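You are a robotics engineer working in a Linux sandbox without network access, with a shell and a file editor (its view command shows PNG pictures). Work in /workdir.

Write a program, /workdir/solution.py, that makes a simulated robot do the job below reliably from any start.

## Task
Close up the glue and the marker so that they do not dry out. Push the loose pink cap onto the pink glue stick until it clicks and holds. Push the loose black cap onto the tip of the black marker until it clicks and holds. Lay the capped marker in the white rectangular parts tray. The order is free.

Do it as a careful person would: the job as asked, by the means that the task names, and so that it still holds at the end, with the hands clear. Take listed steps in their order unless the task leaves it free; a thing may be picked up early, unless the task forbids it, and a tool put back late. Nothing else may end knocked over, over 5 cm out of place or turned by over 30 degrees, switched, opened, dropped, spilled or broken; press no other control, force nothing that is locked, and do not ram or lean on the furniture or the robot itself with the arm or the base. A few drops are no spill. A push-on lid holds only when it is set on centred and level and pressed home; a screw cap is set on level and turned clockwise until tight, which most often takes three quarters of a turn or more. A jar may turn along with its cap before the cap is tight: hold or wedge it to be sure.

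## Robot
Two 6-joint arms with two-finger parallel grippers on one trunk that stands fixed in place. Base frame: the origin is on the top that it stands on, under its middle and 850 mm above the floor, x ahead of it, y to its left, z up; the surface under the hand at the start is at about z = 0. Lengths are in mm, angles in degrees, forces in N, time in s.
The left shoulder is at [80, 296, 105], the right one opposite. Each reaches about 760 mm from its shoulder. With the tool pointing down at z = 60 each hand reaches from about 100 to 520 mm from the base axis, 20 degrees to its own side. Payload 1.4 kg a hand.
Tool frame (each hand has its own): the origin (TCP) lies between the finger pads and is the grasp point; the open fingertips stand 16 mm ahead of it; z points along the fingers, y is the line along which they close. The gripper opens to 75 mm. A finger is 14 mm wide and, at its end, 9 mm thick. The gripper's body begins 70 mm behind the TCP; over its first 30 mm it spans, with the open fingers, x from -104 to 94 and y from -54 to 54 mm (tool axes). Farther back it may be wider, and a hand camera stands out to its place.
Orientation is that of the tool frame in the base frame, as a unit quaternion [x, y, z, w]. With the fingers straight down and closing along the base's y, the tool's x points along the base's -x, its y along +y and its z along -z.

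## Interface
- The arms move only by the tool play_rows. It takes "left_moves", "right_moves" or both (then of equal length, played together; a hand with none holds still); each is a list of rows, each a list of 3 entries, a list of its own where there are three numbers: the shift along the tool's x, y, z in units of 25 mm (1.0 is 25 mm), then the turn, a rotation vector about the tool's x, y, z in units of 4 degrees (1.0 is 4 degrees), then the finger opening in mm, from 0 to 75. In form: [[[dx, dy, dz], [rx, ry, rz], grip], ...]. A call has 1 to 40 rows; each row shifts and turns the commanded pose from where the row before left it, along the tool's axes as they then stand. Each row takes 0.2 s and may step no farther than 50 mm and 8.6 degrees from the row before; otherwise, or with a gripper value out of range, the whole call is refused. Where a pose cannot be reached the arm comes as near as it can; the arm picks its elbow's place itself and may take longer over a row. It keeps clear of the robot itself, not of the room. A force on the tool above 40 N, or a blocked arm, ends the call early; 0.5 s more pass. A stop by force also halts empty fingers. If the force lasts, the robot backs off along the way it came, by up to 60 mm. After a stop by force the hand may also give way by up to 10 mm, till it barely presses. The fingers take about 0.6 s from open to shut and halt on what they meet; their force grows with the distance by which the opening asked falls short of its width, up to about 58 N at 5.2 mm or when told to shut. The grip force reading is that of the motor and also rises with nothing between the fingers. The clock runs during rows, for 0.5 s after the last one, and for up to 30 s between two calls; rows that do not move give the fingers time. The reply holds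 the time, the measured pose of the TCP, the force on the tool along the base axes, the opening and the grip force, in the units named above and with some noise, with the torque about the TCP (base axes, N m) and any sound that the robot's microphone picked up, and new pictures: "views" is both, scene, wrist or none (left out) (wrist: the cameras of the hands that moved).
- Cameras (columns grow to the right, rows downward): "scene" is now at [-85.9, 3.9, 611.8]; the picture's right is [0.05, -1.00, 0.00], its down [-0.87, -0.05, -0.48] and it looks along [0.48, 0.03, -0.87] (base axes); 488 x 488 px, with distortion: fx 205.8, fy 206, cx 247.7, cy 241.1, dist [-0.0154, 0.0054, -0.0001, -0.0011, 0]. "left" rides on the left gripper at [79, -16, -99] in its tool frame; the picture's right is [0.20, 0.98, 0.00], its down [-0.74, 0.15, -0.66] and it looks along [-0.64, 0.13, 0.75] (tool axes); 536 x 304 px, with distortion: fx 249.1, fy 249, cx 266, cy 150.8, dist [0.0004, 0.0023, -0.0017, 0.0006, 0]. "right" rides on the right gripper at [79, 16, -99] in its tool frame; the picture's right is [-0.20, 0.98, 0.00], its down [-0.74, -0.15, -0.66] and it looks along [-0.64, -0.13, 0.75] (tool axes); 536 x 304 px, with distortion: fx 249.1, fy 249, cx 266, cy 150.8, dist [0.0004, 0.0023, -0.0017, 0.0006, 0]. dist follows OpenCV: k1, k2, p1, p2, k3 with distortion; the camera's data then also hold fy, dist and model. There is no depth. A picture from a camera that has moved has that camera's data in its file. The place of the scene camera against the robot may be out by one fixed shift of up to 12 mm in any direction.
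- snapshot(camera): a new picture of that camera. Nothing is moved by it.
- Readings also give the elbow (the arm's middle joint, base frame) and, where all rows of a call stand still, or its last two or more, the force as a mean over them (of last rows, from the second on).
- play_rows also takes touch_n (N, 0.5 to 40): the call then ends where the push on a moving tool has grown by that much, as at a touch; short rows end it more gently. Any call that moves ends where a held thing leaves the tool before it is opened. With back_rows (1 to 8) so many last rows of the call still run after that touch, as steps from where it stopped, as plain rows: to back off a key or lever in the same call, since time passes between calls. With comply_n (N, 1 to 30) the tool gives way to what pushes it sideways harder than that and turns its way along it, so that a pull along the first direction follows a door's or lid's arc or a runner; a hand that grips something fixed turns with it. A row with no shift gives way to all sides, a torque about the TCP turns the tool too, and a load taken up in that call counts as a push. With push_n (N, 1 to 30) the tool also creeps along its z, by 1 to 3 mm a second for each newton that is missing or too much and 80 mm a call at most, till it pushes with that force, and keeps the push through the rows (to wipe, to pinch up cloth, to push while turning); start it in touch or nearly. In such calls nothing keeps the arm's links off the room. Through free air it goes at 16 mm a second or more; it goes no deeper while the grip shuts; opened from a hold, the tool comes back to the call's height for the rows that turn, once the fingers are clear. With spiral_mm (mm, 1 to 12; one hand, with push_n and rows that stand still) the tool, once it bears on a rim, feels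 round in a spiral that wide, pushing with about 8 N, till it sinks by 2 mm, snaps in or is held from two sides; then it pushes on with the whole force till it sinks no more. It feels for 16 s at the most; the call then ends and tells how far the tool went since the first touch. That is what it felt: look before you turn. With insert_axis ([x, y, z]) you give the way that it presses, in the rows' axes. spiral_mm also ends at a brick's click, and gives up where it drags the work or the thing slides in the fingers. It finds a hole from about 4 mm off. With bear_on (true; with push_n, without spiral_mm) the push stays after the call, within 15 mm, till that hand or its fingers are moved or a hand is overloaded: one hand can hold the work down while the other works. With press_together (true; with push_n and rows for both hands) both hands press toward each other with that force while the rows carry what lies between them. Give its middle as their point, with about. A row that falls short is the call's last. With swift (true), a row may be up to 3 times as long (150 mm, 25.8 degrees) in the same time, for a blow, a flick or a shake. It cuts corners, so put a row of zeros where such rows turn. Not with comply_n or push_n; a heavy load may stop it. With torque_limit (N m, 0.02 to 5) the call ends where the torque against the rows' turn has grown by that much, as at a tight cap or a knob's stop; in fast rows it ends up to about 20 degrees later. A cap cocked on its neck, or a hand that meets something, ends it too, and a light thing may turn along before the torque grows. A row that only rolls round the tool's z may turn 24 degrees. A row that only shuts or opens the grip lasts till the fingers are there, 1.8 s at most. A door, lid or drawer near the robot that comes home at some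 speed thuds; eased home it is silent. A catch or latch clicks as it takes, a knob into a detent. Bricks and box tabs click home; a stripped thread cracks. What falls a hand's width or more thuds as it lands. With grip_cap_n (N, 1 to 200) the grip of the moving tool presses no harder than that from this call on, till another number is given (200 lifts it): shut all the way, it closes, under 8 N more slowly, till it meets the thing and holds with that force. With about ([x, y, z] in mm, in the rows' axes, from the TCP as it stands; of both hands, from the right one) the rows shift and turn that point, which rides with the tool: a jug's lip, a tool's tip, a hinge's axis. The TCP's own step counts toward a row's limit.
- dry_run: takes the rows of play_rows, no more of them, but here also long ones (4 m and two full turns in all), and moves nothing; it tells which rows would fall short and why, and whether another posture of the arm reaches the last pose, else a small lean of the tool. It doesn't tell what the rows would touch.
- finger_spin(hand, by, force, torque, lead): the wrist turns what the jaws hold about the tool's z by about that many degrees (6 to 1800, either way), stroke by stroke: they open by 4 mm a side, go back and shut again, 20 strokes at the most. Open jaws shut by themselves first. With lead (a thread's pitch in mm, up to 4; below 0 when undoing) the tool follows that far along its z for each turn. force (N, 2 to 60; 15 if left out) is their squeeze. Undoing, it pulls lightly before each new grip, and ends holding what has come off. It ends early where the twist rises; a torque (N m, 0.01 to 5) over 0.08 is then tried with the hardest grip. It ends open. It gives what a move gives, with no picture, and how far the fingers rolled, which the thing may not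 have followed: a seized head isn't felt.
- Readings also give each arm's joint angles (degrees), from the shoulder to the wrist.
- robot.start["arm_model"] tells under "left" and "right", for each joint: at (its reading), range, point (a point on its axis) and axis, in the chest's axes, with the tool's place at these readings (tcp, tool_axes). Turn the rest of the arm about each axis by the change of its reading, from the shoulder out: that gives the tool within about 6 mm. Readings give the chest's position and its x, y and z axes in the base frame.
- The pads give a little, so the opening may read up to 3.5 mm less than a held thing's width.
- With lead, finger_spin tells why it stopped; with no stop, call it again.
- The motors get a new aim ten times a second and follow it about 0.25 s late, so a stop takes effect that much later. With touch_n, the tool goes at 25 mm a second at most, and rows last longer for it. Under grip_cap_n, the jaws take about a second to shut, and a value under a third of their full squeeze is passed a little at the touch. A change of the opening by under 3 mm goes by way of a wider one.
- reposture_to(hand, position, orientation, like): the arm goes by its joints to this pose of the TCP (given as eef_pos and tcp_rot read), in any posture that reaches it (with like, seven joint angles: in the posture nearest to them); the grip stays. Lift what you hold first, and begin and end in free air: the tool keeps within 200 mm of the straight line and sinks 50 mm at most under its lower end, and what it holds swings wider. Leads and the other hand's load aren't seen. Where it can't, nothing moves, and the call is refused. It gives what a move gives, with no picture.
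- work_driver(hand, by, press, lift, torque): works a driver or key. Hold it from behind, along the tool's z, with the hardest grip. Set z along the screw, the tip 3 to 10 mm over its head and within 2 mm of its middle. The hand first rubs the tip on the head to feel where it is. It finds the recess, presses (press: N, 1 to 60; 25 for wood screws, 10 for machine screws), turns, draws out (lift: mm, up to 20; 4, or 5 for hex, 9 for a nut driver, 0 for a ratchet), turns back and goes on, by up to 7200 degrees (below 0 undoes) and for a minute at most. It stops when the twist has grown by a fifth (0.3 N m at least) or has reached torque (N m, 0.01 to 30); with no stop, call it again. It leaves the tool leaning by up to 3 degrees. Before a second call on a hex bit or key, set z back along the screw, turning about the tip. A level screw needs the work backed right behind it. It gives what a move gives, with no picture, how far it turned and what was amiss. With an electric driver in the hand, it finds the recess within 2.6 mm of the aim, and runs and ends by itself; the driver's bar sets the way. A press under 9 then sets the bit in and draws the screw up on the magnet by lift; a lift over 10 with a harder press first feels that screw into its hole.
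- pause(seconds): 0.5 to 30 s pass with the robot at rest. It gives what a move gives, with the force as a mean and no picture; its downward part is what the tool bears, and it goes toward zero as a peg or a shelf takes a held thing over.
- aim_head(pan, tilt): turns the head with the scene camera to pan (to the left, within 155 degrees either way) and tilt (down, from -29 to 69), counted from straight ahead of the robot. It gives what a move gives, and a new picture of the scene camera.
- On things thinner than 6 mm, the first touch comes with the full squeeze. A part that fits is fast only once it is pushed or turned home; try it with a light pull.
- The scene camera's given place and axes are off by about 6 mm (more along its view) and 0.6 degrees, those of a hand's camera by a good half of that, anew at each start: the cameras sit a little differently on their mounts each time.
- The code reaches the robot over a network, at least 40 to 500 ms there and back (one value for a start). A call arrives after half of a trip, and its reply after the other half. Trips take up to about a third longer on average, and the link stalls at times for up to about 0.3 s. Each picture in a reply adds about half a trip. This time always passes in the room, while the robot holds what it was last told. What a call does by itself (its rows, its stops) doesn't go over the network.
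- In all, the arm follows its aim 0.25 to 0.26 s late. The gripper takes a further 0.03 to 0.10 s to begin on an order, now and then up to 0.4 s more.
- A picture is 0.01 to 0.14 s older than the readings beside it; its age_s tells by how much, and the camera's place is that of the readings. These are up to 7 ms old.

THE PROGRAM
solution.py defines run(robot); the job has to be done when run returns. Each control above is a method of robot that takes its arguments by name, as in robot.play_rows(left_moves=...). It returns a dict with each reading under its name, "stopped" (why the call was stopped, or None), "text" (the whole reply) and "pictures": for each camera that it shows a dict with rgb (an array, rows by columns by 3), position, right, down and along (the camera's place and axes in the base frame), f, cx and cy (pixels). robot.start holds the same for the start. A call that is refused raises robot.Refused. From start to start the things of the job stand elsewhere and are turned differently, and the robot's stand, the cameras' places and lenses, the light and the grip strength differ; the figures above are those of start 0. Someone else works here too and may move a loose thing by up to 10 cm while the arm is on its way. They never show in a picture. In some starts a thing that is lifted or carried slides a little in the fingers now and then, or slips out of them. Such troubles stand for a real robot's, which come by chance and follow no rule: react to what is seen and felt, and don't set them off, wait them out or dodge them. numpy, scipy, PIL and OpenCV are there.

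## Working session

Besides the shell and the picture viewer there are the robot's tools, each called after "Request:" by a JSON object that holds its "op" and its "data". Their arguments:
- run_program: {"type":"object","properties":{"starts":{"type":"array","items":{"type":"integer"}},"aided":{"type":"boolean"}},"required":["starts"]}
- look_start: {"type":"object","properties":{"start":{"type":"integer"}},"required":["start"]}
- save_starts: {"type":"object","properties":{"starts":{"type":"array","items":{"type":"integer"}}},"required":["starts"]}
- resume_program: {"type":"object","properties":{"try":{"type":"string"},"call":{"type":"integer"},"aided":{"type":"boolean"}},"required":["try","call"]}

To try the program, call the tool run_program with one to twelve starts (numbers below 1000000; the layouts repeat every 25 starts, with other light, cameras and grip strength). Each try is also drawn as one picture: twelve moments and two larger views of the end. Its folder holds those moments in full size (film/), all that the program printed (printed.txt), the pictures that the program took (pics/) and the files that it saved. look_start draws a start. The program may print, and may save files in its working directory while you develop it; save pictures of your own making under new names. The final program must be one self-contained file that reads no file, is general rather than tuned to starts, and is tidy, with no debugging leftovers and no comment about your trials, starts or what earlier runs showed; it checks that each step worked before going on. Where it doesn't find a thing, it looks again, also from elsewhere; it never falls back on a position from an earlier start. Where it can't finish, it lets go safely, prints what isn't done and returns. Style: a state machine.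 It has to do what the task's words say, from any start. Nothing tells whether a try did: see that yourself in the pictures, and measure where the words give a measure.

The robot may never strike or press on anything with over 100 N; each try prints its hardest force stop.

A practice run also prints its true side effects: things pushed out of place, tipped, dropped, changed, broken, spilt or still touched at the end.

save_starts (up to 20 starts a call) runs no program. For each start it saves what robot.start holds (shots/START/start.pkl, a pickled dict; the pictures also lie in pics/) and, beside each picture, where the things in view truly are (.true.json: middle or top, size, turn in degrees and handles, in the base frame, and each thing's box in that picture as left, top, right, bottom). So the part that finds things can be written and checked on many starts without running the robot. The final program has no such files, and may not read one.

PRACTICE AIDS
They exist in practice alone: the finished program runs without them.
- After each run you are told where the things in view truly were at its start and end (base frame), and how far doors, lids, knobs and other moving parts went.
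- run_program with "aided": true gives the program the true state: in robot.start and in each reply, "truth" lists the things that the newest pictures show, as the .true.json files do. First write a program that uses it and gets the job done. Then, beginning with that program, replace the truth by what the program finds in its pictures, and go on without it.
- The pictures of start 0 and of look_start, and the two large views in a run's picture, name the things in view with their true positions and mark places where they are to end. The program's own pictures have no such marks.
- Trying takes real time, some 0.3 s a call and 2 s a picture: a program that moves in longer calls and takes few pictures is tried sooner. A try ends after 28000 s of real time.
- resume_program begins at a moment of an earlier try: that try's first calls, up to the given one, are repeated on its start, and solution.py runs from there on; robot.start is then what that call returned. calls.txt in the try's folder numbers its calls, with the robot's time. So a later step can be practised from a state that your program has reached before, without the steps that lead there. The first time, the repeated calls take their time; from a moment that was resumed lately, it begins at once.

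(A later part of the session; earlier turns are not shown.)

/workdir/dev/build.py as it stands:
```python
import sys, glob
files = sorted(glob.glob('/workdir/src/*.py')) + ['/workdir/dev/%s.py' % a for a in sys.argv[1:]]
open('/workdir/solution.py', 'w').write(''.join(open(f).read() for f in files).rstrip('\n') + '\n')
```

```bash
cd /workdir; cat src/65_plan.py
```

```text
# ---------------------------------------------------------------- planning

RANDOM = np.random.default_rng(0)
ENOUGH = 0.3  # the least margin of a plan that is carried out
SLACK = 22.0  # how much wider than a thing the fingers open

# Where a hand waits: out of the way, but with a load not over the pallet.
PARK = {hand: frame(attitude(10 * SIDE[hand], 35), (220, 330 * SIDE[hand], 190)) for hand in HANDS}
HOLD = {"left": PARK["left"], "right": frame(attitude(40, 25), (195, -140, 170))}

# Poses on the way to a grasp, in the frame of the tool at the grasp.
NEAR, BACK, LOOK = offset((0, 0, -35)), offset((0, 0, -70)), offset((35, 0, -110))

# Where along its axis a thing is gripped, and the slant (least, best, most) that its working end
# then has: the angle from the fingers' direction toward the hand's camera.
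Grip = collections.namedtuple("Grip", "station sense slants")
GRIPS = {GLUE_CAP: Grip(25, -1, (18, 27, 68)), MARKER_CAP: Grip(25, -1, (18, 30, 78)),
         MARKER: Grip(76, 1, (62, 84, 104)), CLOSED_MARKER: Grip(64, 1, (-180, 105, 180)),
         GLUE: Grip(42, 1, (84, 95, 115)), CLOSED_GLUE: Grip(91, -1, (18, 27, 68))}

# A cap, its body and the two as one. Along the body, the cap's mouth passes the neck's end at
# gate, if it is no more than play off centre, and is home at seat.
Closure = collections.namedtuple("Closure", "cap body closed gate seat play")
GLUE_CLOSURE = Closure(GLUE_CAP, GLUE, CLOSED_GLUE, 87.6, 66.5, 1.2)
MARKER_CLOSURE = Closure(MARKER_CAP, MARKER, CLOSED_MARKER, 108.2, 93.0, 0.8)
STAND_OFF = 44.0  # between a cap's mouth and its body's tip, before they have been measured

Plan = collections.namedtuple("Plan", "margin pose")


def search(rate, *spans, count=900, rounds=5):
    """The best-rated point within the spans and its rating, by sampling ever closer round it."""
    low, high = np.transpose(spans)
    points = RANDOM.uniform(low, high, (count, len(spans)))
    for step in range(rounds):
        merit = rate(*points.T)
        best = points[np.argsort(-merit)[:8]]
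        scatter = RANDOM.normal(size=(min(count // 3, 400), len(spans))) * (high - low) / 10
        points = np.vstack([best, best[RANDOM.integers(8, size=len(scatter))]
                            + scatter * 0.6 ** step]).clip(low, high)
    return merit.max(), best[:1].T


def slant(thing, tool):
    end = GRIPS[thing.shape].sense * thing.axis
    return np.degrees(np.arctan2(dot(end, tool[..., :3, 0]), dot(end, tool[..., :3, 2])))


def misgrip(load):
    """By how many degrees a load's slant lies beyond what is usable; below 0 if it is within."""
    least, _, most = GRIPS[load.shape].slants
    return np.abs(slant(load, np.eye(4)) - (least + most) / 2) - (most - least) / 2


class Planner:
    """Chooses poses and ways that leave the arms ample room among the things as last seen."""

    def __init__(self, rig, things, clutter):
        self.rig, self.things, self.clutter = rig, things, clutter

    def load(self, hand):
        return next((thing for thing in self.things.values() if thing.hand == hand), None)

    def rest(self, hand):
        return (HOLD if self.load(hand) else PARK)[hand]

    def _load_points(self, hand):
        load = self.load(hand)
        return load.surface() if load else np.zeros((0, 3))

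    def arm(self, hand, pose):
        """The spine of an arm, and points on its hand and load, with its tool at pose."""
        chain = self.rig.chains[hand]
        points = np.vstack([hand_points(hand, self.rig.opening(hand)), self._load_points(hand)])
        return chain.spine(chain.solve(pose)[0][0]), carry(pose, points)

    def _obstacles(self, skip=None, arms=()):
        """Points on all that is about, but for one shape; arms holds pairs of hand and pose."""
        parts = [STAND, self.clutter.points()]
        parts += [thing.surface() for shape, thing in self.things.items()
                  if not thing.hand and shape is not skip]
        for spine, points in itertools.starmap(self.arm, arms):
            parts += [points, (spine[:, None] + LINK * SPHERE).reshape(-1, 3)]
        return np.vstack(parts)

    def _work_space(self, hand, opening, extra, skip=None, alone=True):
        """For work near the table; alone, with the other arm at rest."""
        points = np.vstack([hand_points(hand, opening), extra])
        low = (points[:, 2] > -12) | (np.arange(len(points)) >= len(points) - len(extra))
        arms = [(OTHER[hand], self.rest(OTHER[hand]))] if alone else []
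        return Space(self.rig.chains[hand], points, low, self._obstacles(skip, arms))

    def route(self, hand, goal):
        """The poses of a way to goal, bent round what is in between; None if there is none."""
        chain, other = self.rig.chains[hand], OTHER[hand]
        obstacles = self._obstacles(arms=[(other, self.rig.tool(other))])
        own = self.arm(hand, np.eye(4))[1]
        space = Space(chain, own, np.zeros(len(own), bool), obstacles)
        ends = chain.solve([self.rig.command[hand], goal])[0]
        share = np.linspace(0, 1, 20)[:, None]
        first, last = space.clearance(ends)
        wanted = np.minimum(first + 200 * share, last + 200 * (1 - share)).clip(None, 38)[:, 0]

        def way(*bends, share=share):
            bend = np.sin(np.pi * share).clip(0) ** 0.8 * np.transpose(bends)[:, None]
            return (ends[0] + share * (ends[1] - ends[0]) + bend).clip(*(chain.range + (1, -1)).T)

        def gaps(*bends):
            return space.clearance(way(*bends).reshape(-1, 6)).reshape(-1, len(share))

        def rate(*bends):
            lack = (wanted - gaps(*bends)).clip(0)
            return -lack.max(1) - lack.mean(1) - norm(np.transpose(bends)) / 8

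        bends = np.zeros((6, 1))
        if rate(*bends) < -6:
            bends = max((rate(*bends)[0], bends), search(rate, *[(-35, 35)] * 6, count=90),
                        key=lambda found: found[0])[1]
        if gaps(*bends).min() < min(6, first - 2):
            return None
        count = int((np.abs(ends[1] - ends[0]) + 2 * np.abs(bends[:, 0])).max() / 3.5) + 2
        poses = chain.pose(way(*bends, share=np.linspace(0, 1, count)[:, None])[0])
        return [*poses[1:-1], goal]

    def _grasping(self, shape, hand, usable=True):
        """A function that gives the grasps of a thing at some yaws and pitches, with margins.

        A usable grasp is one to work with. Any other only has to let the thing be laid down.
        """
        station, _, (least, best, most) = GRIPS[shape]
        sight_line = np.outer(np.linspace(0.3, 1, 6), self.rig.mounts[hand][:3, 3])
        space = self._work_space(hand, 2 * shape.radius + SLACK, sight_line, skip=shape)

        def grasps(thing, yaw, pitch):
            if thing.upright:
                depth, place = 8, thing.middle * (1, 1, 0) + station * Z
            else:
                yaw = bearing(thing.axis) + 180 * (yaw > 0)
                depth = (19 - pitch / 18 - shape.radius) / np.cos(np.radians(pitch))
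                place = thing.point(station)
            rot = attitude(yaw, pitch)
            poses = frame(rot, place - times(depth, rot[..., 2]))
            slants, margin = slant(thing, poses), np.ones(len(poses))
            if usable:
                margin[(slants < least) | (slants > most)] = -9
                cost = np.minimum(np.abs(slants - best), 45) / 150
            else:
                cost = np.abs(pitch - (28 if thing.upright else 5)) / 150
            return space.narrow(margin, poses, poses @ NEAR, poses @ LOOK) - cost, poses
        return grasps

    def grasp(self, thing, hand, usable=True):
        grasps = self._grasping(thing.shape, hand, usable)
        margin, best = search(lambda *p: grasps(thing, *p)[0], (-180, 180), (-32, 46))
        return Plan(margin, grasps(thing, *best)[1][0])

    def viewing(self, hand, point, outward, reach):
        """A tool pose at which the hand's camera faces a point from a side and a distance."""
        eye = self.rig.mounts[hand][:3, 3]
        aim = eye - reach * unit(eye)
        space = self._work_space(hand, 75, np.outer(np.linspace(0.3, 1, 6), eye))

        def viewings(yaw, pitch, lean):
            poses = pinned(attitude(yaw, pitch, lean), aim, point)
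            rays = unit(carry(poses, eye) - point)
            tips = carry(poses, space.points)[..., 2].min(1)
            margin = np.min([rays @ outward / 0.3 - 1.4, rays[:, 2] / 0.2 - 1.5, tips / 12 - 1], axis=0)
            margin = space.narrow(margin.clip(None, 1), poses, poses @ BACK)
            return margin - np.abs(lean) / 300, poses

        margin, best = search(lambda *p: viewings(*p)[0], (-180, 180), (-20, 40), (-30, 30), count=2000)
        return Plan(margin, viewings(*best)[1][0])

    def setting(self, hand, taker=None):
        """A tool pose that sets the hand's load on the table, where the taker can grasp it.

        The load is stood up if that can be done; else it is laid down, to sink flat when let go.
        """
        load = self.load(hand)
        shape = load.shape
        space = self._work_space(hand, 2 * shape.radius + SLACK, load.surface())
        grasps = taker and self._grasping(shape, taker)

        def settings(upright, x, y, yaw, incline, *grasp):
            place = times(x, X) + times(y, Y)
            if upright:
                thing = released = Thing(shape, frame(about(Z, yaw), place))
            else:
                thing = lying(shape, place + shape.radius * Z, yaw)
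                lift = shape.length / 2 * np.abs(np.sin(np.radians(incline)))
                released = lying(shape, thing.middle + times(lift, Z), yaw, incline)
            poses = released.pose @ inverse(load.pose)
            sunk = (-carry(poses, space.points[space.low])[..., 2].min(1)).clip(0)
            poses = shifted(poses, times(sunk, Z))
            taken = taker and not (upright and shape is GLUE)
            margin = grasps(thing, *grasp)[0] if taken else np.ones(len(x))
            margin = space.narrow(margin, poses, poses @ NEAR, poses @ LOOK)
            return margin - norm(place - (290, 40, 0)) / 1000 - np.abs(incline) / 120, poses

        for upright in (False,) if shape in (MARKER, CLOSED_MARKER) else (True, False):
            margin, best = search(lambda *p: settings(upright, *p)[0], (170, 420), (-180, 260),
                                  (-180, 180), (-45, 45), (-180, 180), (-32, 46), count=8000)
            if margin > ENOUGH:
                break
        return Plan(margin, settings(upright, *best)[1][0])

    def laying(self, hand):
        """A tool pose that holds the hand's load just over the floor of the tray."""
        load, tray = self.load(hand), self.things[TRAY]
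        radius, half = load.shape.radius, load.shape.length / 2
        space = self._work_space(hand, 2 * radius + SLACK / 2, np.zeros((0, 3)))

        def layings(x, y, yaw, incline, roll, drop):
            height = Tray.FLOOR + radius + drop + half * np.abs(np.sin(np.radians(incline)))
            thing = lying(load.shape, np.column_stack([x, y, height]), yaw, incline)
            poses = tray.pose @ thing.pose @ frame(about(Z, roll), 0 * Z) @ inverse(load.pose)
            spare = Tray.spare(thing)
            tips = carry(poses, space.points[space.low])[..., 2].min(1) - Tray.FLOOR
            margin = np.minimum(spare / 10, tips + 0.5).clip(None, 1)
            margin = space.narrow(margin, poses, poses @ NEAR, poses @ LOOK)
            return margin - (height - Tray.FLOOR - radius) / 60, poses

        margin, best = search(lambda *p: layings(*p)[0], (-5, 5), (-15, 15), (-180, 180),
                              (-20, 20), (-40, 40), (3, 14), count=6000, rounds=7)
        return Plan(margin, layings(*best)[1][0])

    def reaches_stick(self, hand):
        """Whether a hand could put the pink cap, taken as it now stands or lies, on the stick."""
        mouth = about(Y, 30 if self.things[GLUE_CAP].upright else 62) @ Z
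        cap = Thing(GLUE_CAP, axis_frame(-mouth, 8 * Z + GRIPS[GLUE_CAP].station * mouth, Y), hand)
        planner = Planner(self.rig, {**self.things, GLUE_CAP: cap}, self.clutter)
        return planner.meeting(GLUE_CLOSURE, count=5000, rounds=5).margin > ENOUGH

    def meeting(self, closure, count=20000, rounds=9):
        """Tool poses at which the cap stands off the tip of its body, seen by both cameras.

        A body that is held comes to meet the cap. One that stands is watched by the free hand.
        """
        cap, body = self.things[closure.cap], self.things[closure.body]
        hand, other, tip = cap.hand, OTHER[cap.hand], body.shape.length
        openings = {hand: 2 * cap.shape.radius, other: 2 * body.shape.radius if body.hand else 75}
        pair = Pair(self.rig, openings)
        spaces = {hand: self._work_space(hand, openings[hand] + SLACK, cap.surface(), body.shape, False),
                  other: self._work_space(other, openings[other], self._load_points(other), None, False)}
        eye = self.rig.mounts[other][:3, 3]

        def held(x, y, z, yaw, incline, roll):
            poses = (lying(body.shape, np.column_stack([x, y, z]), yaw, incline).pose
                     @ frame(about(Z, roll), 0 * Z))
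            return poses, poses @ inverse(body.pose), z / 1000

        def standing(yaw, pitch, lean, reach, dip):
            rot = attitude(yaw, pitch, lean)
            aim = eye - times(reach, about(Y, dip) @ unit(eye))
            return body.pose, frame(rot, body.point(tip) - dot(rot, aim[:, None])), reach / 500

        def meetings(roll, *where):
            place, other_poses, cost = (held if body.hand else standing)(*where)
            far, seated = ({other: other_poses,
                            hand: place @ frame(about(Z, roll), height * Z) @ inverse(cap.pose)}
                           for height in (tip + STAND_OFF, closure.seat))
            target = np.broadcast_to(carry(place, closure.seat * Z), (len(roll), 3))
            axis = np.broadcast_to(place[..., :3, 2], target.shape)
            margin = np.minimum(spaces[other].reach(other_poses), 1)
            margin = np.minimum(margin, spaces[hand].reach(far[hand], seated[hand]))

            def some(poses, i):
                return {side: poses[side][i] for side in HANDS}

            narrowed(margin, lambda i: pair.sight(some(seated, i), target[i], axis[i]))
            narrowed(margin, lambda i: pair.clearance(some(far, i)) / AMPLE_GAP)
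            narrowed(margin, lambda i: pair.clearance(some(seated, i)) / (AMPLE_GAP / 2))
            margin = spaces[other].narrow(margin, other_poses)
            margin = spaces[hand].narrow(margin, far[hand], seated[hand], seated[hand] @ BACK)
            return margin - cost, far, cost

        spans = ([(220, 420), (-130, 130), (70, 200), (-180, 180), (-40, 50), (-100, 100)]
                 if body.hand else [(-130, 130), (10, 48), (-25, 25), (160, 300), (-12, 12)])
        _, best = search(lambda *p: meetings(*p)[0], (-180, 180), *spans, count=count, rounds=rounds)
        merit, far, cost = meetings(*best)
        return Plan((merit + cost)[0], {side: far[side][0] for side in HANDS})
```

```bash
cd /workdir; cat src/70_skills.py
```

```text
# ---------------------------------------------------------------- skills

OVER_BARE_TABLE = {hand: frame(attitude(-55 * SIDE[hand], 8), (276, 221 * SIDE[hand], 160))
                   for hand in HANDS}
ASIDE = {hand: frame(attitude(70 * SIDE[hand], 40), (130, 500 * SIDE[hand], 240)) for hand in HANDS}
PEERING = {hand: frame(attitude(-40 * SIDE[hand], 18), (230, 160 * SIDE[hand], 195)) for hand in HANDS}

# The cameras that search the table, in turn, and where the hands go for it.
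LOOKOUTS = ((["scene"], {}), (["scene"], PARK), (["scene"], ASIDE), (["scene", *HANDS], PEERING))
SURE = 0.6  # the merit of a find that ends the search
HOLLOW = {MARKER_CAP: 1.6, GLUE_CAP: 1.1}  # the hollowness between a closed and an open end


class Skills:
    """What the hands can do with the things. Each skill checks itself and raises Setback."""

    def __init__(self, robot):
        self.rig = Rig(robot)
        self.things = {}
        self.planner = Planner(self.rig, self.things, Clutter())
        self.ways_out = {}  # for a hand at work, the pose to which it can back off
        self.misses = []  # look-alikes, and finds that a hand's camera did not bear out

    # -- seeing

    def calibrate(self):
        """Find each hand camera's place on its tool from pictures of its fingers."""
        rig = self.rig
        rig.play({hand: line(rig.command[hand], OVER_BARE_TABLE[hand]) for hand in HANDS})
        wide = {hand: rig.view(hand) for hand in HANDS}
        rig.grip.update(dict.fromkeys(HANDS, 25.0))
        rig.play({hand: [rig.command[hand]] for hand in HANDS})
        for hand in HANDS:
            rig.mounts[hand], support = calibrate_mount([wide[hand], rig.view(hand)])
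            print("mount", hand, round(support, 2))
        rig.grip.update(dict.fromkeys(HANDS, 75.0))
        rig.play({hand: line(rig.command[hand], PARK[hand]) for hand in HANDS})

    def _sight(self, camera):
        view = self.rig.view(camera)
        hidden = view.covered(STAND, 18)
        for hand in HANDS:
            spine, points = self.planner.arm(hand, self.rig.tool(hand))
            if hand != camera:
                hidden |= view.covered(spine, LINK + 15)
            hidden |= view.covered(points, 8 if hand == camera else 14)
        return Sight(view, hidden)

    def _candidates(self, sight, shape):
        """Rated places of a thing in a picture. It may also still be where it is hidden now."""
        known, found = self.things.get(shape), []
        if known and sight.shows(sight.view.project(known.surface())).mean() < 0.7:
            found.append((SURE + 0.1, known))
        for merit, thing in sight.find(shape):
            if merit > 0.15:
                merit += 0.15 * (thing.upright != (shape in (MARKER, CLOSED_MARKER)))
                merit += 0.1 * bool(known and known.matches(thing))
                found.append((merit - 0.15 * sum(map(thing.matches, self.misses)), thing))
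        return found

    def _settle(self, candidates, shapes):
        """Give each shape its likeliest place that no other has. Returns their merits."""
        merits = {}
        for shape in shapes:
            self.things.pop(shape, None)
        for merit, thing in sorted(candidates, key=lambda entry: -entry[0]):
            if merit > 0.35 and thing.shape not in self.things and not self._taken(thing):
                self.things[thing.shape], merits[thing.shape] = thing, merit
        return merits

    def _taken(self, thing):
        return any(other.distance(thing.surface()).min() < -1 or other.distance(thing.middle) < 8
                   for other in self.things.values()
                   if not other.hand and TRAY not in (other.shape, thing.shape))

    def survey(self, shapes):
        """Find things from the head. While one is in doubt, move the arms and look again."""
        candidates, unsure = [], shapes
        for cameras, poses in LOOKOUTS:
            for hand, pose in poses.items():
                if poses is PEERING or not self.planner.load(hand):
                    self.travel(hand, pose)
            for camera in cameras:
                sight = self._sight(camera)
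                candidates += [entry for shape in unsure for entry in self._candidates(sight, shape)]
                merits = self._settle(candidates, shapes)
                print("  found", camera, [(t.shape.name, round(float(merits[s]), 2), t.middle.round().tolist(), t.axis.round(1).tolist()) for s, t in self.things.items() if s in merits])
                unsure = [shape for shape in shapes if merits.get(shape, 0) < SURE]
                if camera == "scene":
                    self.planner.clutter.update(sight, [t for t in self.things.values() if not t.hand])
            if not unsure:
                break
        if not self.misses and not unsure:
            self.misses += 3 * [thing for merit, thing in candidates
                                if thing.shape is not TRAY and not self._taken(thing)]

    def measure(self, hands, shapes, doubt):
        """Fit things to new pictures of these hands' cameras."""
        things = [self.things[shape] for shape in shapes]
        others = [thing for thing in self.things.values() if not thing.hand and thing not in things]
        fit = best_fit(list(map(self.rig.view, hands)), things, doubt, self.rig.errors, others)
        for i, thing in enumerate(things):
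            if not any(fit.sees(hand, i) for hand in hands):
                if not thing.hand:
                    self.misses.append(self.things.pop(thing.shape))
                raise Setback(f"the {thing.shape.name} is not where it was expected")
        self.rig.errors.update(fit.errors)
        self.things.update(zip(shapes, fit.things))
        return fit

    # -- moving

    def check_load(self, hand):
        load = self.planner.load(hand)
        if load and abs(self.rig.opening(hand) - 2 * load.shape.radius) > 5:
            del self.things[load.shape]
            raise Setback(f"the {load.shape.name} is not in the {hand} hand")

    def travel(self, hand, goal):
        if np.allclose(self.rig.command[hand], goal):
            return
        route = self.planner.route(hand, goal)
        if route is None:
            raise Setback(f"the {hand} hand has no free way")
        self.rig.errors[hand] = np.zeros(6)
        self.rig.move(hand, *route)
        self.check_load(hand)

    def back_off(self, hand):
        if hand in self.ways_out:
            self.rig.move(hand, *self.ways_out.pop(hand), step=20)

    def park(self, hand):
        self.back_off(hand)
        self.travel(hand, self.planner.rest(hand))

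    def approach(self, hand, pose, shapes):
        """Bring the tool by sight to a pose that was planned for the first of these things."""
        rig, shape = self.rig, shapes[0]
        relative = inverse(self.things[shape].pose) @ pose
        self.park(OTHER[hand])
        self.travel(hand, pose @ LOOK)
        self.measure([hand], shapes, 30)
        self.ways_out[hand] = [rig.command[hand]]
        rig.steer(hand, self.things[shape].pose @ relative @ NEAR, within=2, step=25)
        self.measure([hand], shapes, 7)
        self.ways_out[hand].insert(0, rig.command[hand])
        rig.steer(hand, self.things[shape].pose @ relative)
        return relative

    def _watch(self, point, outward, reach):
        """Bring an empty hand's camera to face a point. Returns that hand, or None."""
        free = [hand for hand in HANDS if not self.planner.load(hand)]
        plans = {hand: self.planner.viewing(hand, point, outward, reach) for hand in free}
        hand = max(plans, key=lambda hand: plans[hand].margin)
        if plans[hand].margin < ENOUGH:
            return None
        self.rig.grip[hand] = 75.0
        self.park(OTHER[hand])
        self.back_off(hand)
        self.travel(hand, plans[hand].pose @ BACK)
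        self.ways_out[hand] = [self.rig.command[hand]]
        return hand

    def examine(self, shape):
        """See from close by how a cap stands or lies, and which of its ends is open."""
        place = self.things[shape].middle * (1, 1, 0)
        hand = self._watch(place, Z, 185)
        if not hand:
            raise Setback(f"the {shape.name} cannot be seen from close by")
        self.things[shape] = find_posture(self.rig.view(hand), shape, place)
        cap, = self.measure([hand], [shape], 30).things
        hollow = {}
        for height, outward in ((shape.length, cap.axis), (0.0, -cap.axis))[:2 - cap.upright]:
            hand = self._watch(cap.point(height), outward, 175)
            if hand:
                self.measure([hand], [shape], 30)
                self.rig.steer(hand, self.rig.command[hand] @ inverse(BACK), within=3, step=25)
                hollow[height] = self.measure([hand], [shape], 8).hollowness(height)
                print("  hollow", len(FITS) - 1, height, round(hollow[height] or 0, 2))
        if not any(hollow.values()):
            raise Setback(f"no end of the {shape.name} can be seen")
        if (hollow.get(shape.length) or HOLLOW[shape]) > (hollow.get(0.0) or HOLLOW[shape]):
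            self.things[shape] = self.things[shape].flipped()

    def pick(self, shape, hand, pose):
        rig = self.rig
        rig.grip[hand] = 2 * shape.radius + SLACK
        relative = self.approach(hand, shifted(pose, 4 * Z), [shape])
        for _ in range(3):
            thing, = self.measure([hand], [shape], 4).placed
            if norm((thing.pose @ relative - rig.true_tool(hand))[:3, 3]) < 2.5:
                break
            rig.steer(hand, thing.pose @ relative)
        rig.lower(hand, 4)
        held = Thing(shape, inverse(rig.true_tool(hand)) @ thing.pose)
        rig.set_grip(hand, 0)
        pose = axis_frame(unit(across(held.axis, Y)), across(held.point(0), Y), -Z)
        self.things[shape] = Thing(shape, pose, hand)
        self.check_load(hand)
        self.back_off(hand)
        self.check_load(hand)
        self.measure([hand], [shape], 6)

    def let_go(self, hand, slack=SLACK):
        """Open the fingers on a load that rests on something, and back off."""
        load = self.planner.load(hand)
        self.things[load.shape] = Thing(load.shape, self.rig.true_tool(hand) @ load.pose)
        self.rig.set_grip(hand, 2 * load.shape.radius + slack)
        self.back_off(hand)

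    def lay_in_tray(self, hand, pose):
        self.approach(hand, shifted(pose, 4 * Z), [TRAY, CLOSED_MARKER])
        self.rig.lower(hand, 4)
        self.let_go(hand, SLACK / 2)
        marker = self.things[CLOSED_MARKER]
        middle = marker.middle * (1, 1, 0) + (Tray.FLOOR + marker.shape.radius) * Z
        self.things[CLOSED_MARKER] = lying(CLOSED_MARKER, middle, bearing(marker.axis))
        self.rig.set_grip(hand, 75)
        self.measure([hand], [CLOSED_MARKER, TRAY], 15)

    def set_down(self, hand, pose):
        """Lower the load to the table at a tool pose, and let go."""
        self.park(OTHER[hand])
        self.travel(hand, pose @ NEAR)
        self.ways_out[hand] = [pose @ NEAR, pose @ LOOK]
        self.rig.steer(hand, shifted(pose, 10 * Z), within=2)
        self.rig.lower(hand, 22)
        self.let_go(hand)

    def empty(self, hand):
        """Set down the hand's load, if it has one, and park it."""
        self.back_off(hand)
        if self.planner.load(hand):
            self.set_down(hand, self.planner.setting(hand).pose)
        self.park(hand)

    # -- capping

    def _cap_pose(self, closure, height):
        """The tool pose at which the cap is in line with its body, its mouth at this height."""
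        cap, body = (self.placed(shape) for shape in closure[:2])
        tool = self.rig.true_tool(self.things[closure.cap].hand)
        return shifted(swung(tool, turn_between(cap.axis, body.axis), cap.point(0)),
                       body.point(height) - cap.point(0))

    def placed(self, shape):
        thing = self.things[shape]
        return Thing(shape, self.rig.true_tool(thing.hand) @ thing.pose) if thing.hand else thing

    def _mouth(self, closure):
        """The height of the cap's mouth along its body, its shift off the axis and its tilt."""
        cap, body = (self.placed(shape) for shape in closure[:2])
        shift = cap.point(0) - body.point(0)
        return shift @ body.axis, across(shift, body.axis), angle_between(cap.axis, body.axis)

    def _gauge(self, closure, doubt=4):
        """Measure cap and body with both cameras. Returns how many of these four views are good."""
        for hand in HANDS:
            self.check_load(hand)
        fit = self.measure(HANDS, closure[:2], doubt)
        m = self._mouth(closure); print("  mouth", np.round([m[0], norm(m[1]), m[2]], 1))
        return sum(fit.sees(hand, i) for hand in HANDS for i in (0, 1))

    def _gauged_mouth(self, closure):
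        if self._gauge(closure) < 4 and self._gauge(closure, 12) < 3:
            raise Setback(f"the {closure.cap.name} is not seen from both sides")
        return self._mouth(closure)

    def meet(self, closure, poses):
        """Bring the hands to their poses, and the cap nearer till both cameras see both things."""
        rig, hand, tip = self.rig, self.things[closure.cap].hand, closure.body.length
        if not self.things[closure.body].hand:
            rig.grip[OTHER[hand]] = 75.0
        self.park("left")
        for side in ("right", "left"):
            self.travel(side, poses[side])
        self.ways_out[hand], doubt = [poses[hand]], 45
        for gap in (26, 16, 13, 10, 8):
            views = self._gauge(closure, doubt)
            if views == 4:
                return
            if views == 3:
                doubt = 20
            elif doubt > 20:
                rig.errors.update({side: np.zeros(6) for side in HANDS})
            rig.steer(hand, self._cap_pose(closure, tip + gap), step=8)
        raise Setback(f"the {closure.cap.name} is not seen from both sides")

    def _check_room(self, closure):
        """Make sure that the hands will not touch, as they do once a load has slid too far."""
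        rig, hand = self.rig, self.things[closure.cap].hand
        poses = {hand: self._cap_pose(closure, closure.seat), OTHER[hand]: rig.true_tool(OTHER[hand])}
        pair = Pair(rig, {side: rig.opening(side) for side in HANDS})
        if pair.clearance({side: pose[None] for side, pose in poses.items()}) < 6:
            raise Setback("the hands are in each other's way")

    def _line_up(self, closure, aim, play):
        """Steer the cap by sight till it is in line with its body, its mouth at a height."""
        for _ in range(5):
            self._check_room(closure)
            self.rig.steer(self.things[closure.cap].hand, self._cap_pose(closure, aim), 0.7, 6)
            height, off, tilt = self._gauged_mouth(closure)
            if abs(height - aim) < 3 and norm(off) < play and tilt < 3 + play:
                return
        if abs(height - aim) > 4 or norm(off) > 2 * play:
            raise Setback(f"the {closure.cap.name} does not line up")

    def _nudge(self, closure, height, lead):
        hand = self.things[closure.cap].hand
        self.rig.move(hand, self.rig.aimed(hand, shifted(self._cap_pose(closure, height), lead)))

    def _creep(self, closure, aim, lead=0 * Z):
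        """Slide the cap, led off the axis by a shift, in short steps to a height or to a jam."""
        asked = self._mouth(closure)[0]
        for _ in range(20):
            height, off, _ = self._mouth(closure)
            print("  creep", round(height, 1), round(norm(off - lead), 1))
            if height < aim + 1 or height > asked + 4.5:
                break
            step = 0 if norm(off - lead) > closure.play and 1 < height - closure.gate < 3 else 2
            self._nudge(closure, height - step, lead)
            asked -= step
        return self._gauged_mouth(closure)[0]

    def slide_on(self, closure):
        """Bring the cap in line with its body and slide it on, nearly to its seat.

        A cap that catches on the neck's end is drawn back and led the other way next time. On a
        body that is held, and so cannot topple, it is first edged toward the middle.
        """
        hand, tip, past = self.things[closure.cap].hand, closure.body.length, closure.gate - 2.5
        self.ways_out[hand] = [self.rig.aimed(hand, self._cap_pose(closure, tip + STAND_OFF))]
        self.rig.clicked, lead = False, 0 * Z
        self._line_up(closure, tip + 14, 3.0)
        for _ in range(5):
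            self._line_up(closure, tip + 6, 1.5)
            if self._creep(closure, closure.gate + 4) > closure.gate + 7.5:
                break
            height = self._creep(closure, closure.gate - 6, lead)
            miss = self._mouth(closure)[1]
            for _ in range(4 * bool(self.things[closure.body].hand)):
                if height > past:
                    self._nudge(closure, height - 0.5, -0.4 * self._mouth(closure)[1])
                    height = self._gauged_mouth(closure)[0]
            if height <= past:
                self._creep(closure, closure.seat + 4)
                if self.rig.clicked or self._mouth(closure)[2] < 7:
                    return
            lead = (0.5 * lead - 0.7 * miss).clip(-2, 2)
        raise Setback(f"the {closure.cap.name} does not go on")

    def _ease(self, goals, rows=5):
        self.rig.play({hand: [between(self.rig.command[hand], goal, (i + 1) / rows)
                              for i in range(rows)] for hand, goal in goals.items()})

    def press_home(self, closure):
        """Press ever harder till the cap clicks. Then ease off, and see that it stays home."""
        rig, cap, body = self.rig, self.things[closure.cap], self.things[closure.body]
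        seated = {cap.hand: rig.aimed(cap.hand, self._cap_pose(closure, closure.seat))}
        pushes = {cap.hand: (cap.point(0), -cap.axis)}
        if body.hand:
            seated[body.hand] = rig.command[body.hand]
            pushes[body.hand] = (body.point(closure.seat), body.axis)

        def push(force):
            self._ease({hand: rig.chains[hand].braced(seated[hand], point, force * way)
                        for hand, (point, way) in pushes.items()})

        for force in (5, 9, 13, 18, 24):
            if not rig.clicked:
                push(force)
                print("  press", force, rig.clicked, [(rig.tool(h)[:3, 3] - seated[h][:3, 3]).round(1) for h in seated], [rig.reply[h + "_wrist_force"] for h in seated])
        push(1 if rig.clicked else -5)
        height = self._gauged_mouth(closure)[0]
        if height > closure.seat + (4 if rig.clicked else 1.5):
            raise Setback(f"the {closure.cap.name} does not hold")

    def hand_over(self, closure):
        """Leave the capped thing where it stands or in one hand, and back off with the other."""
        cap, body = self.things.pop(closure.cap), self.things.pop(closure.body)
        closed, giver = Thing(closure.closed, body.pose, body.hand), cap.hand
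        if body.hand and closure is GLUE_CLOSURE:
            closed, giver = Thing(closure.closed, cap.pose @ offset(-closure.seat * Z), cap.hand), body.hand
        self.things[closure.closed] = closed
        self.ways_out[giver] = [self.rig.command[giver] @ BACK]
        self.rig.set_grip(giver, 2 * closure.body.radius + SLACK)
        self.park(giver)
```

```bash
cd /workdir; cat src/80_job.py; cat dev/tr.py; cat dev/e8.py
```

```text
# ---------------------------------------------------------------- the job

State = enum.Enum("State", "PREPARE SURVEY CHOOSE EXAMINE PICK SET_DOWN MEET SLIDE_ON PRESS "
                           "HAND_OVER LAY RECOVER GIVE_UP DONE")
MOST_RECOVERIES = 14  # for each of the two closures


class Job:
    """The state machine. Each state is the method of its name, which returns the next state."""

    def __init__(self, robot):
        self.skills = Skills(robot)
        self.things, self.planner = self.skills.things, self.skills.planner
        self.closures = [MARKER_CLOSURE, GLUE_CLOSURE]  # those not given up
        self.closed = []  # those that clicked and held
        self.laid = False  # whether a hand's camera saw the marker lie in the tray
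        self.examined = {}  # the caps on the table of which it is known how they stand or lie
        self.inspected = False  # whether nothing was handled since the last survey
        self.recoveries = self.attempts = 0  # attempts: at capping, since the last pick
        self.closure = self.shape = self.hand = self.pose = self.taker = None  # the work in hand

    def run(self):
        state = State.PREPARE
        while state is not State.DONE:
            print(state.name)
            try:
                state = getattr(self, state.name.lower())()
            except (Setback, self.skills.rig.robot.Refused, np.linalg.LinAlgError) as why:
                print(f"{state.name}: {why}")
                state = State.RECOVER
            if state is State.RECOVER:
                self.recoveries += 1
                if self.recoveries > MOST_RECOVERIES:
                    state = State.GIVE_UP
        print("end", "DONE" if len(self.closures) == 2 else "FAILED")

    def prepare(self):
        self.skills.calibrate()
        return State.SURVEY

    def survey(self):
        shapes = [TRAY]
        for closure in (MARKER_CLOSURE, GLUE_CLOSURE):
            shapes += [closure.closed] if closure in self.closed else closure[:2]
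        shapes = [s for s in shapes if s not in self.things or not self.things[s].hand]
        self.skills.survey(shapes)
        for cap in (MARKER_CAP, GLUE_CAP):
            known, found = self.examined.pop(cap, None), self.things.get(cap)
            if known and found and norm(found.middle - known.middle) < 25:
                self.examined[cap] = self.things[cap] = known
            elif found and found.upright and not self.recoveries:
                self.examined[cap] = found
        self.inspected = True
        return State.CHOOSE

    def _spare_in_tray(self):
        pose = inverse(self.things[TRAY].pose) @ self.things[CLOSED_MARKER].pose
        return Tray.spare(Thing(CLOSED_MARKER, pose))

    def _free(self, first="left"):
        return [hand for hand in (first, OTHER[first]) if not self.planner.load(hand)]

    def _tray_hand(self):
        return "left" if self.things[TRAY].middle[1] > 0 else "right"

    def choose(self):
        for self.closure in self.closures:
            shapes = [self.closure.closed] if self.closure in self.closed else self.closure[:2]
            for shape in [*shapes, TRAY][:len(shapes) + (CLOSED_MARKER in shapes)]:
                if shape not in self.things:
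                    return self._clear_view(shape)
            if self.closure not in self.closed:
                return self._gather()
            thing = self.things[self.closure.closed]
            if thing.hand:
                self.hand, self.taker = thing.hand, None
                return State.LAY if thing.shape is CLOSED_MARKER else State.SET_DOWN
            if thing.shape is CLOSED_MARKER and self._spare_in_tray() < (-12 if self.laid else -2):
                self.laid = False
                return self._fetch([thing], self._free(self._tray_hand()))
            if thing.shape is CLOSED_GLUE and not thing.upright:
                return self._fetch([thing], self._free())
        return State.DONE if self.inspected else State.RECOVER

    def _clear_view(self, shape):
        """With a thing not found, empty the hands, so that both can go out of the way."""
        for hand in HANDS:
            if self.planner.load(hand):
                self.hand = self.taker = hand
                return State.SET_DOWN
        self.recoveries += 3
        raise Setback(f"the {shape.name} is nowhere to be seen")

    def _gather(self):
        """Get the cap in hand, and its body too, unless that is a glue stick that stands."""
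        body, cap = self.things[self.closure.body], self.things[self.closure.cap]
        if not cap.hand and cap.shape not in self.examined:
            return State.EXAMINE
        if body.shape is GLUE and body.upright and not body.hand:
            if cap.hand:
                return State.MEET
            hands = list(filter(self.planner.reaches_stick, self._free("right")))
            print("  reach", hands)
            return self._fetch([cap], hands) if hands else self._relocate(body, "right")
        parts = [thing for thing in (body, cap) if not thing.hand]
        return self._fetch(parts, self._free()) if parts else State.MEET

    def _fetch(self, things, hands):
        """Share the things out among these hands. One that is awkward is first set elsewhere."""
        options = []
        for order in itertools.permutations(hands, len(things)):
            options.append([(self.planner.grasp(thing, hand), thing, hand)
                            for thing, hand in zip(things, order)])
            print("  plan", [(round(float(p.margin), 2), t.shape.name, h) for p, t, h in options[-1]])
            if min(plan.margin for plan, _, _ in options[-1]) > ENOUGH:
                return self._begin_pick(*options[-1][0])
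        _, thing, taker = min(options[0], key=lambda entry: entry[0].margin)
        return self._relocate(thing, taker, [e for option in options for e in option if e[1] is not thing])

    def _relocate(self, thing, taker, others=()):
        """Take up a thing anyhow, to set it down for the taker. Failing that, clear the way."""
        free = self._free()
        plan, hand = max(((self.planner.grasp(thing, hand, usable=False), hand) for hand in free),
                         key=lambda entry: entry[0].margin)
        print("  anyhow", round(float(plan.margin), 2), thing.shape.name, hand)
        others = [entry for entry in others if entry[0].margin > ENOUGH]
        if plan.margin > ENOUGH or (plan.margin > 0 and not others):
            return self._begin_pick(plan, thing, hand, taker)
        if others:
            return self._begin_pick(*others[0])
        if len(free) == 1:
            self.hand = self.taker = OTHER[free[0]]
            return State.SET_DOWN
        raise Setback(f"no hand can grasp the {thing.shape.name}")

    def _begin_pick(self, plan, thing, hand, taker=None):
        self.pose, self.shape, self.hand, self.taker = plan.pose, thing.shape, hand, taker
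        return State.PICK

    def examine(self):
        self.skills.examine(self.closure.cap)
        self.examined[self.closure.cap] = self.things[self.closure.cap]
        return State.CHOOSE

    def pick(self):
        self.inspected, self.attempts = False, 0
        self.examined.pop(self.shape, None)
        self.skills.pick(self.shape, self.hand, self.pose)
        return State.SET_DOWN if self.taker else State.CHOOSE

    def set_down(self):
        load = self.planner.load(self.hand)
        plan = self.planner.setting(self.hand, self.taker)
        print("  plan", round(plan.margin, 2), plan.pose[:3, 3].round())
        if plan.margin < 0:
            raise Setback(f"there is no place for the {load.shape.name}")
        self.skills.set_down(self.hand, plan.pose)
        return State.RECOVER

    def meet(self):
        """With no room to meet, or after two attempts, a load is set down to be taken anew."""
        cap, body = self.things[self.closure.cap], self.things[self.closure.body]
        self.inspected, self.attempts = False, self.attempts + 1
        plan = self.planner.meeting(self.closure)
        print("  plan", round(plan.margin, 2), [p[:3, 3].round() for p in plan.pose.values()], [round(float(slant(t, np.eye(4)))) for t in (cap, body) if t.hand])
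        if plan.margin > ENOUGH and self.attempts <= 2:
            self.skills.meet(self.closure, plan.pose)
            return State.SLIDE_ON
        awkward = body.hand and misgrip(body) > (0 if plan.margin > ENOUGH else misgrip(cap))
        self.hand = self.taker = (body if awkward else cap).hand
        return State.SET_DOWN

    def slide_on(self):
        self.skills.slide_on(self.closure)
        return State.PRESS

    def press(self):
        self.skills.press_home(self.closure)
        return State.HAND_OVER

    def hand_over(self):
        self.closed.append(self.closure)
        self.skills.hand_over(self.closure)
        return State.CHOOSE

    def lay(self):
        self.inspected = False
        self.taker = self._tray_hand()
        plan = self.planner.laying(self.hand)
        print("  plan", round(plan.margin, 2), plan.pose[:3, 3].round())
        if plan.margin < ENOUGH:
            return State.SET_DOWN
        self.skills.lay_in_tray(self.hand, plan.pose)
        self.laid = self._spare_in_tray() > -2
        print("  spare", round(float(self._spare_in_tray()), 1))
        return State.CHOOSE

    def recover(self):
        for hand in sorted(HANDS, key=lambda hand: hand not in self.skills.ways_out):
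            self.skills.check_load(hand)
            if not self.planner.load(hand):
                self.skills.rig.grip[hand] = max(self.skills.rig.grip[hand], 40)
            self.skills.park(hand)
        return State.SURVEY if all(m is not None for m in self.skills.rig.mounts.values()) else State.PREPARE

    def give_up(self):
        """Set down what the hands hold, say what is left undone and go on to the rest."""
        closure = self.closure if self.closure in self.closures else self.closures[0]
        self.closures.remove(closure)
        self.recoveries = 1
        if closure not in self.closed:
            print(f"Not done: the {closure.cap.name} is not on the {closure.body.name}.")
        if closure is MARKER_CLOSURE:
            print("Not done: the capped marker was not seen to lie in the tray.")
        elif closure in self.closed:
            print("Not done: the capped glue stick was not seen to stand on the table.")
        for hand in HANDS:
            with contextlib.suppress(Setback, self.skills.rig.robot.Refused):
                self.skills.empty(hand)
        return State.SURVEY if self.closures else State.DONE


def run(robot):
    Job(robot).run()
# compact trace: python tr.py RUN START [from-fit to-fit] [v]
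import sys,re,glob
L=open(glob.glob(f'/workdir/runs/{sys.argv[1]}_start{sys.argv[2]}/trace.txt')[0]).read().splitlines()
verbose='v' in sys.argv; A=[x for x in sys.argv if x!='v']
a,b=(int(A[3]),int(A[4])) if len(A)>3 else (-1,9999)
n=-1;o='';last=''
for l in L:
    l=l.strip()
    m=re.match(r'fit (\d+) \[(.*?)\] (\S+) (.*?) [lr]\[',l)
    if m:
        n=int(m[1]); l='#%s %s'%(m[1],re.sub(r'0\.(\d\d)',r'\1',m[4]))
        if not verbose: last=l; continue
    if not a<=n<=b: continue
    if l.startswith(('creep','lower')):
        if verbose: o+=' '+l[0]+l[6:].replace(' ','/')
        continue
    if l.startswith(('before','mount')) or (not verbose and l.startswith(('mouth','press','pull'))): continue
    if l.startswith(('press','pull')): l=re.sub(r'array|\s+|\[\[.*','',l)
    l=re.sub(r'\s+',' ',l).replace('mouth ','M').replace('found ','').replace('[0. 0. 1.]','').replace('array','')
    l=l.replace(', [0.0, 0.0, 1.0]','').replace('.0,',',').replace('.0]',']').replace("'",'').replace(', ',',').replace('stopped in row','row').replace('(the readings are from after the stop)','')
    if l.startswith('scene') and not verbose: l=re.sub(r'\(tray.*?\]\),?','',l)
    if l.isupper() and not l.startswith('M['):
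        if last: o+=' '+last; last=''
        if l in('CHOOSE','SURVEY','HAND_OVER'): o+=' '+l[:2]; continue
        o+='\n'+l
    else: o+=' | '+l[:200 if l.startswith(('scene','left','right')) else 100]
print(o)

def run(robot):
    job = Job(robot); S = job.skills; rig = S.rig; P = job.planner
    rng = np.random.default_rng(int(abs(robot.start['left_eef_pos'][0]) * 10))
    S.calibrate(); S.survey([TRAY, GLUE, MARKER, GLUE_CAP, MARKER_CAP])
    for shape in (MARKER_CAP, GLUE_CAP, MARKER_CAP, MARKER_CAP):
        try:
            p, hand = max(((P.grasp(S.things[shape], h, False), h) for h in HANDS), key=lambda e: e[0].margin)
            print('plan', shape.name, hand, round(p.margin, 2))
            if p.margin < .3: continue
            S.pick(shape, hand, p.pose)
            spots = rng.uniform((230, -80, 0), (330, 100, 0), (30, 3))
            spot = max(spots, key=lambda s: min(t.distance(s) for t in S.things.values() if not t.hand))
            S.park(OTHER[hand])
            S.travel(hand, frame(attitude(-30 * SIDE[hand], rng.uniform(0, 32), rng.uniform(-15, 15)), spot + Z * rng.uniform(70, 110)))
            print('drop from', rig.tool(hand)[:3, 3])
            rig.set_grip(hand, 60); del S.things[shape]; S.park(hand)
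            S.survey([shape]); print('truth', [(t['centre'], t['size']) for t in robot.snapshot(camera='scene')['truth'] if t['name'] == {GLUE_CAP: 'glue cap', MARKER_CAP: 'marker cap'}[shape]])
            S.examine(shape); cap = S.things[shape]
            print('examined', shape.name, cap.middle.round(), cap.axis.round(1))
            for h in HANDS: S.park(h)
        except Setback as e:
            print('setback', e)
            try:
                for h in HANDS: S.park(h)
                S.survey([s for s in (GLUE_CAP, MARKER_CAP)])
            except Setback as e: print('again', e); return
```

```bash
cd /workdir; mkdir -p bak/src_024; cp src/* bak/src_024/; cd dev; python build.py dbg; cd ..; python -m pyflakes solution.py 2>/dev/null | head
```

```text
(no output)
```

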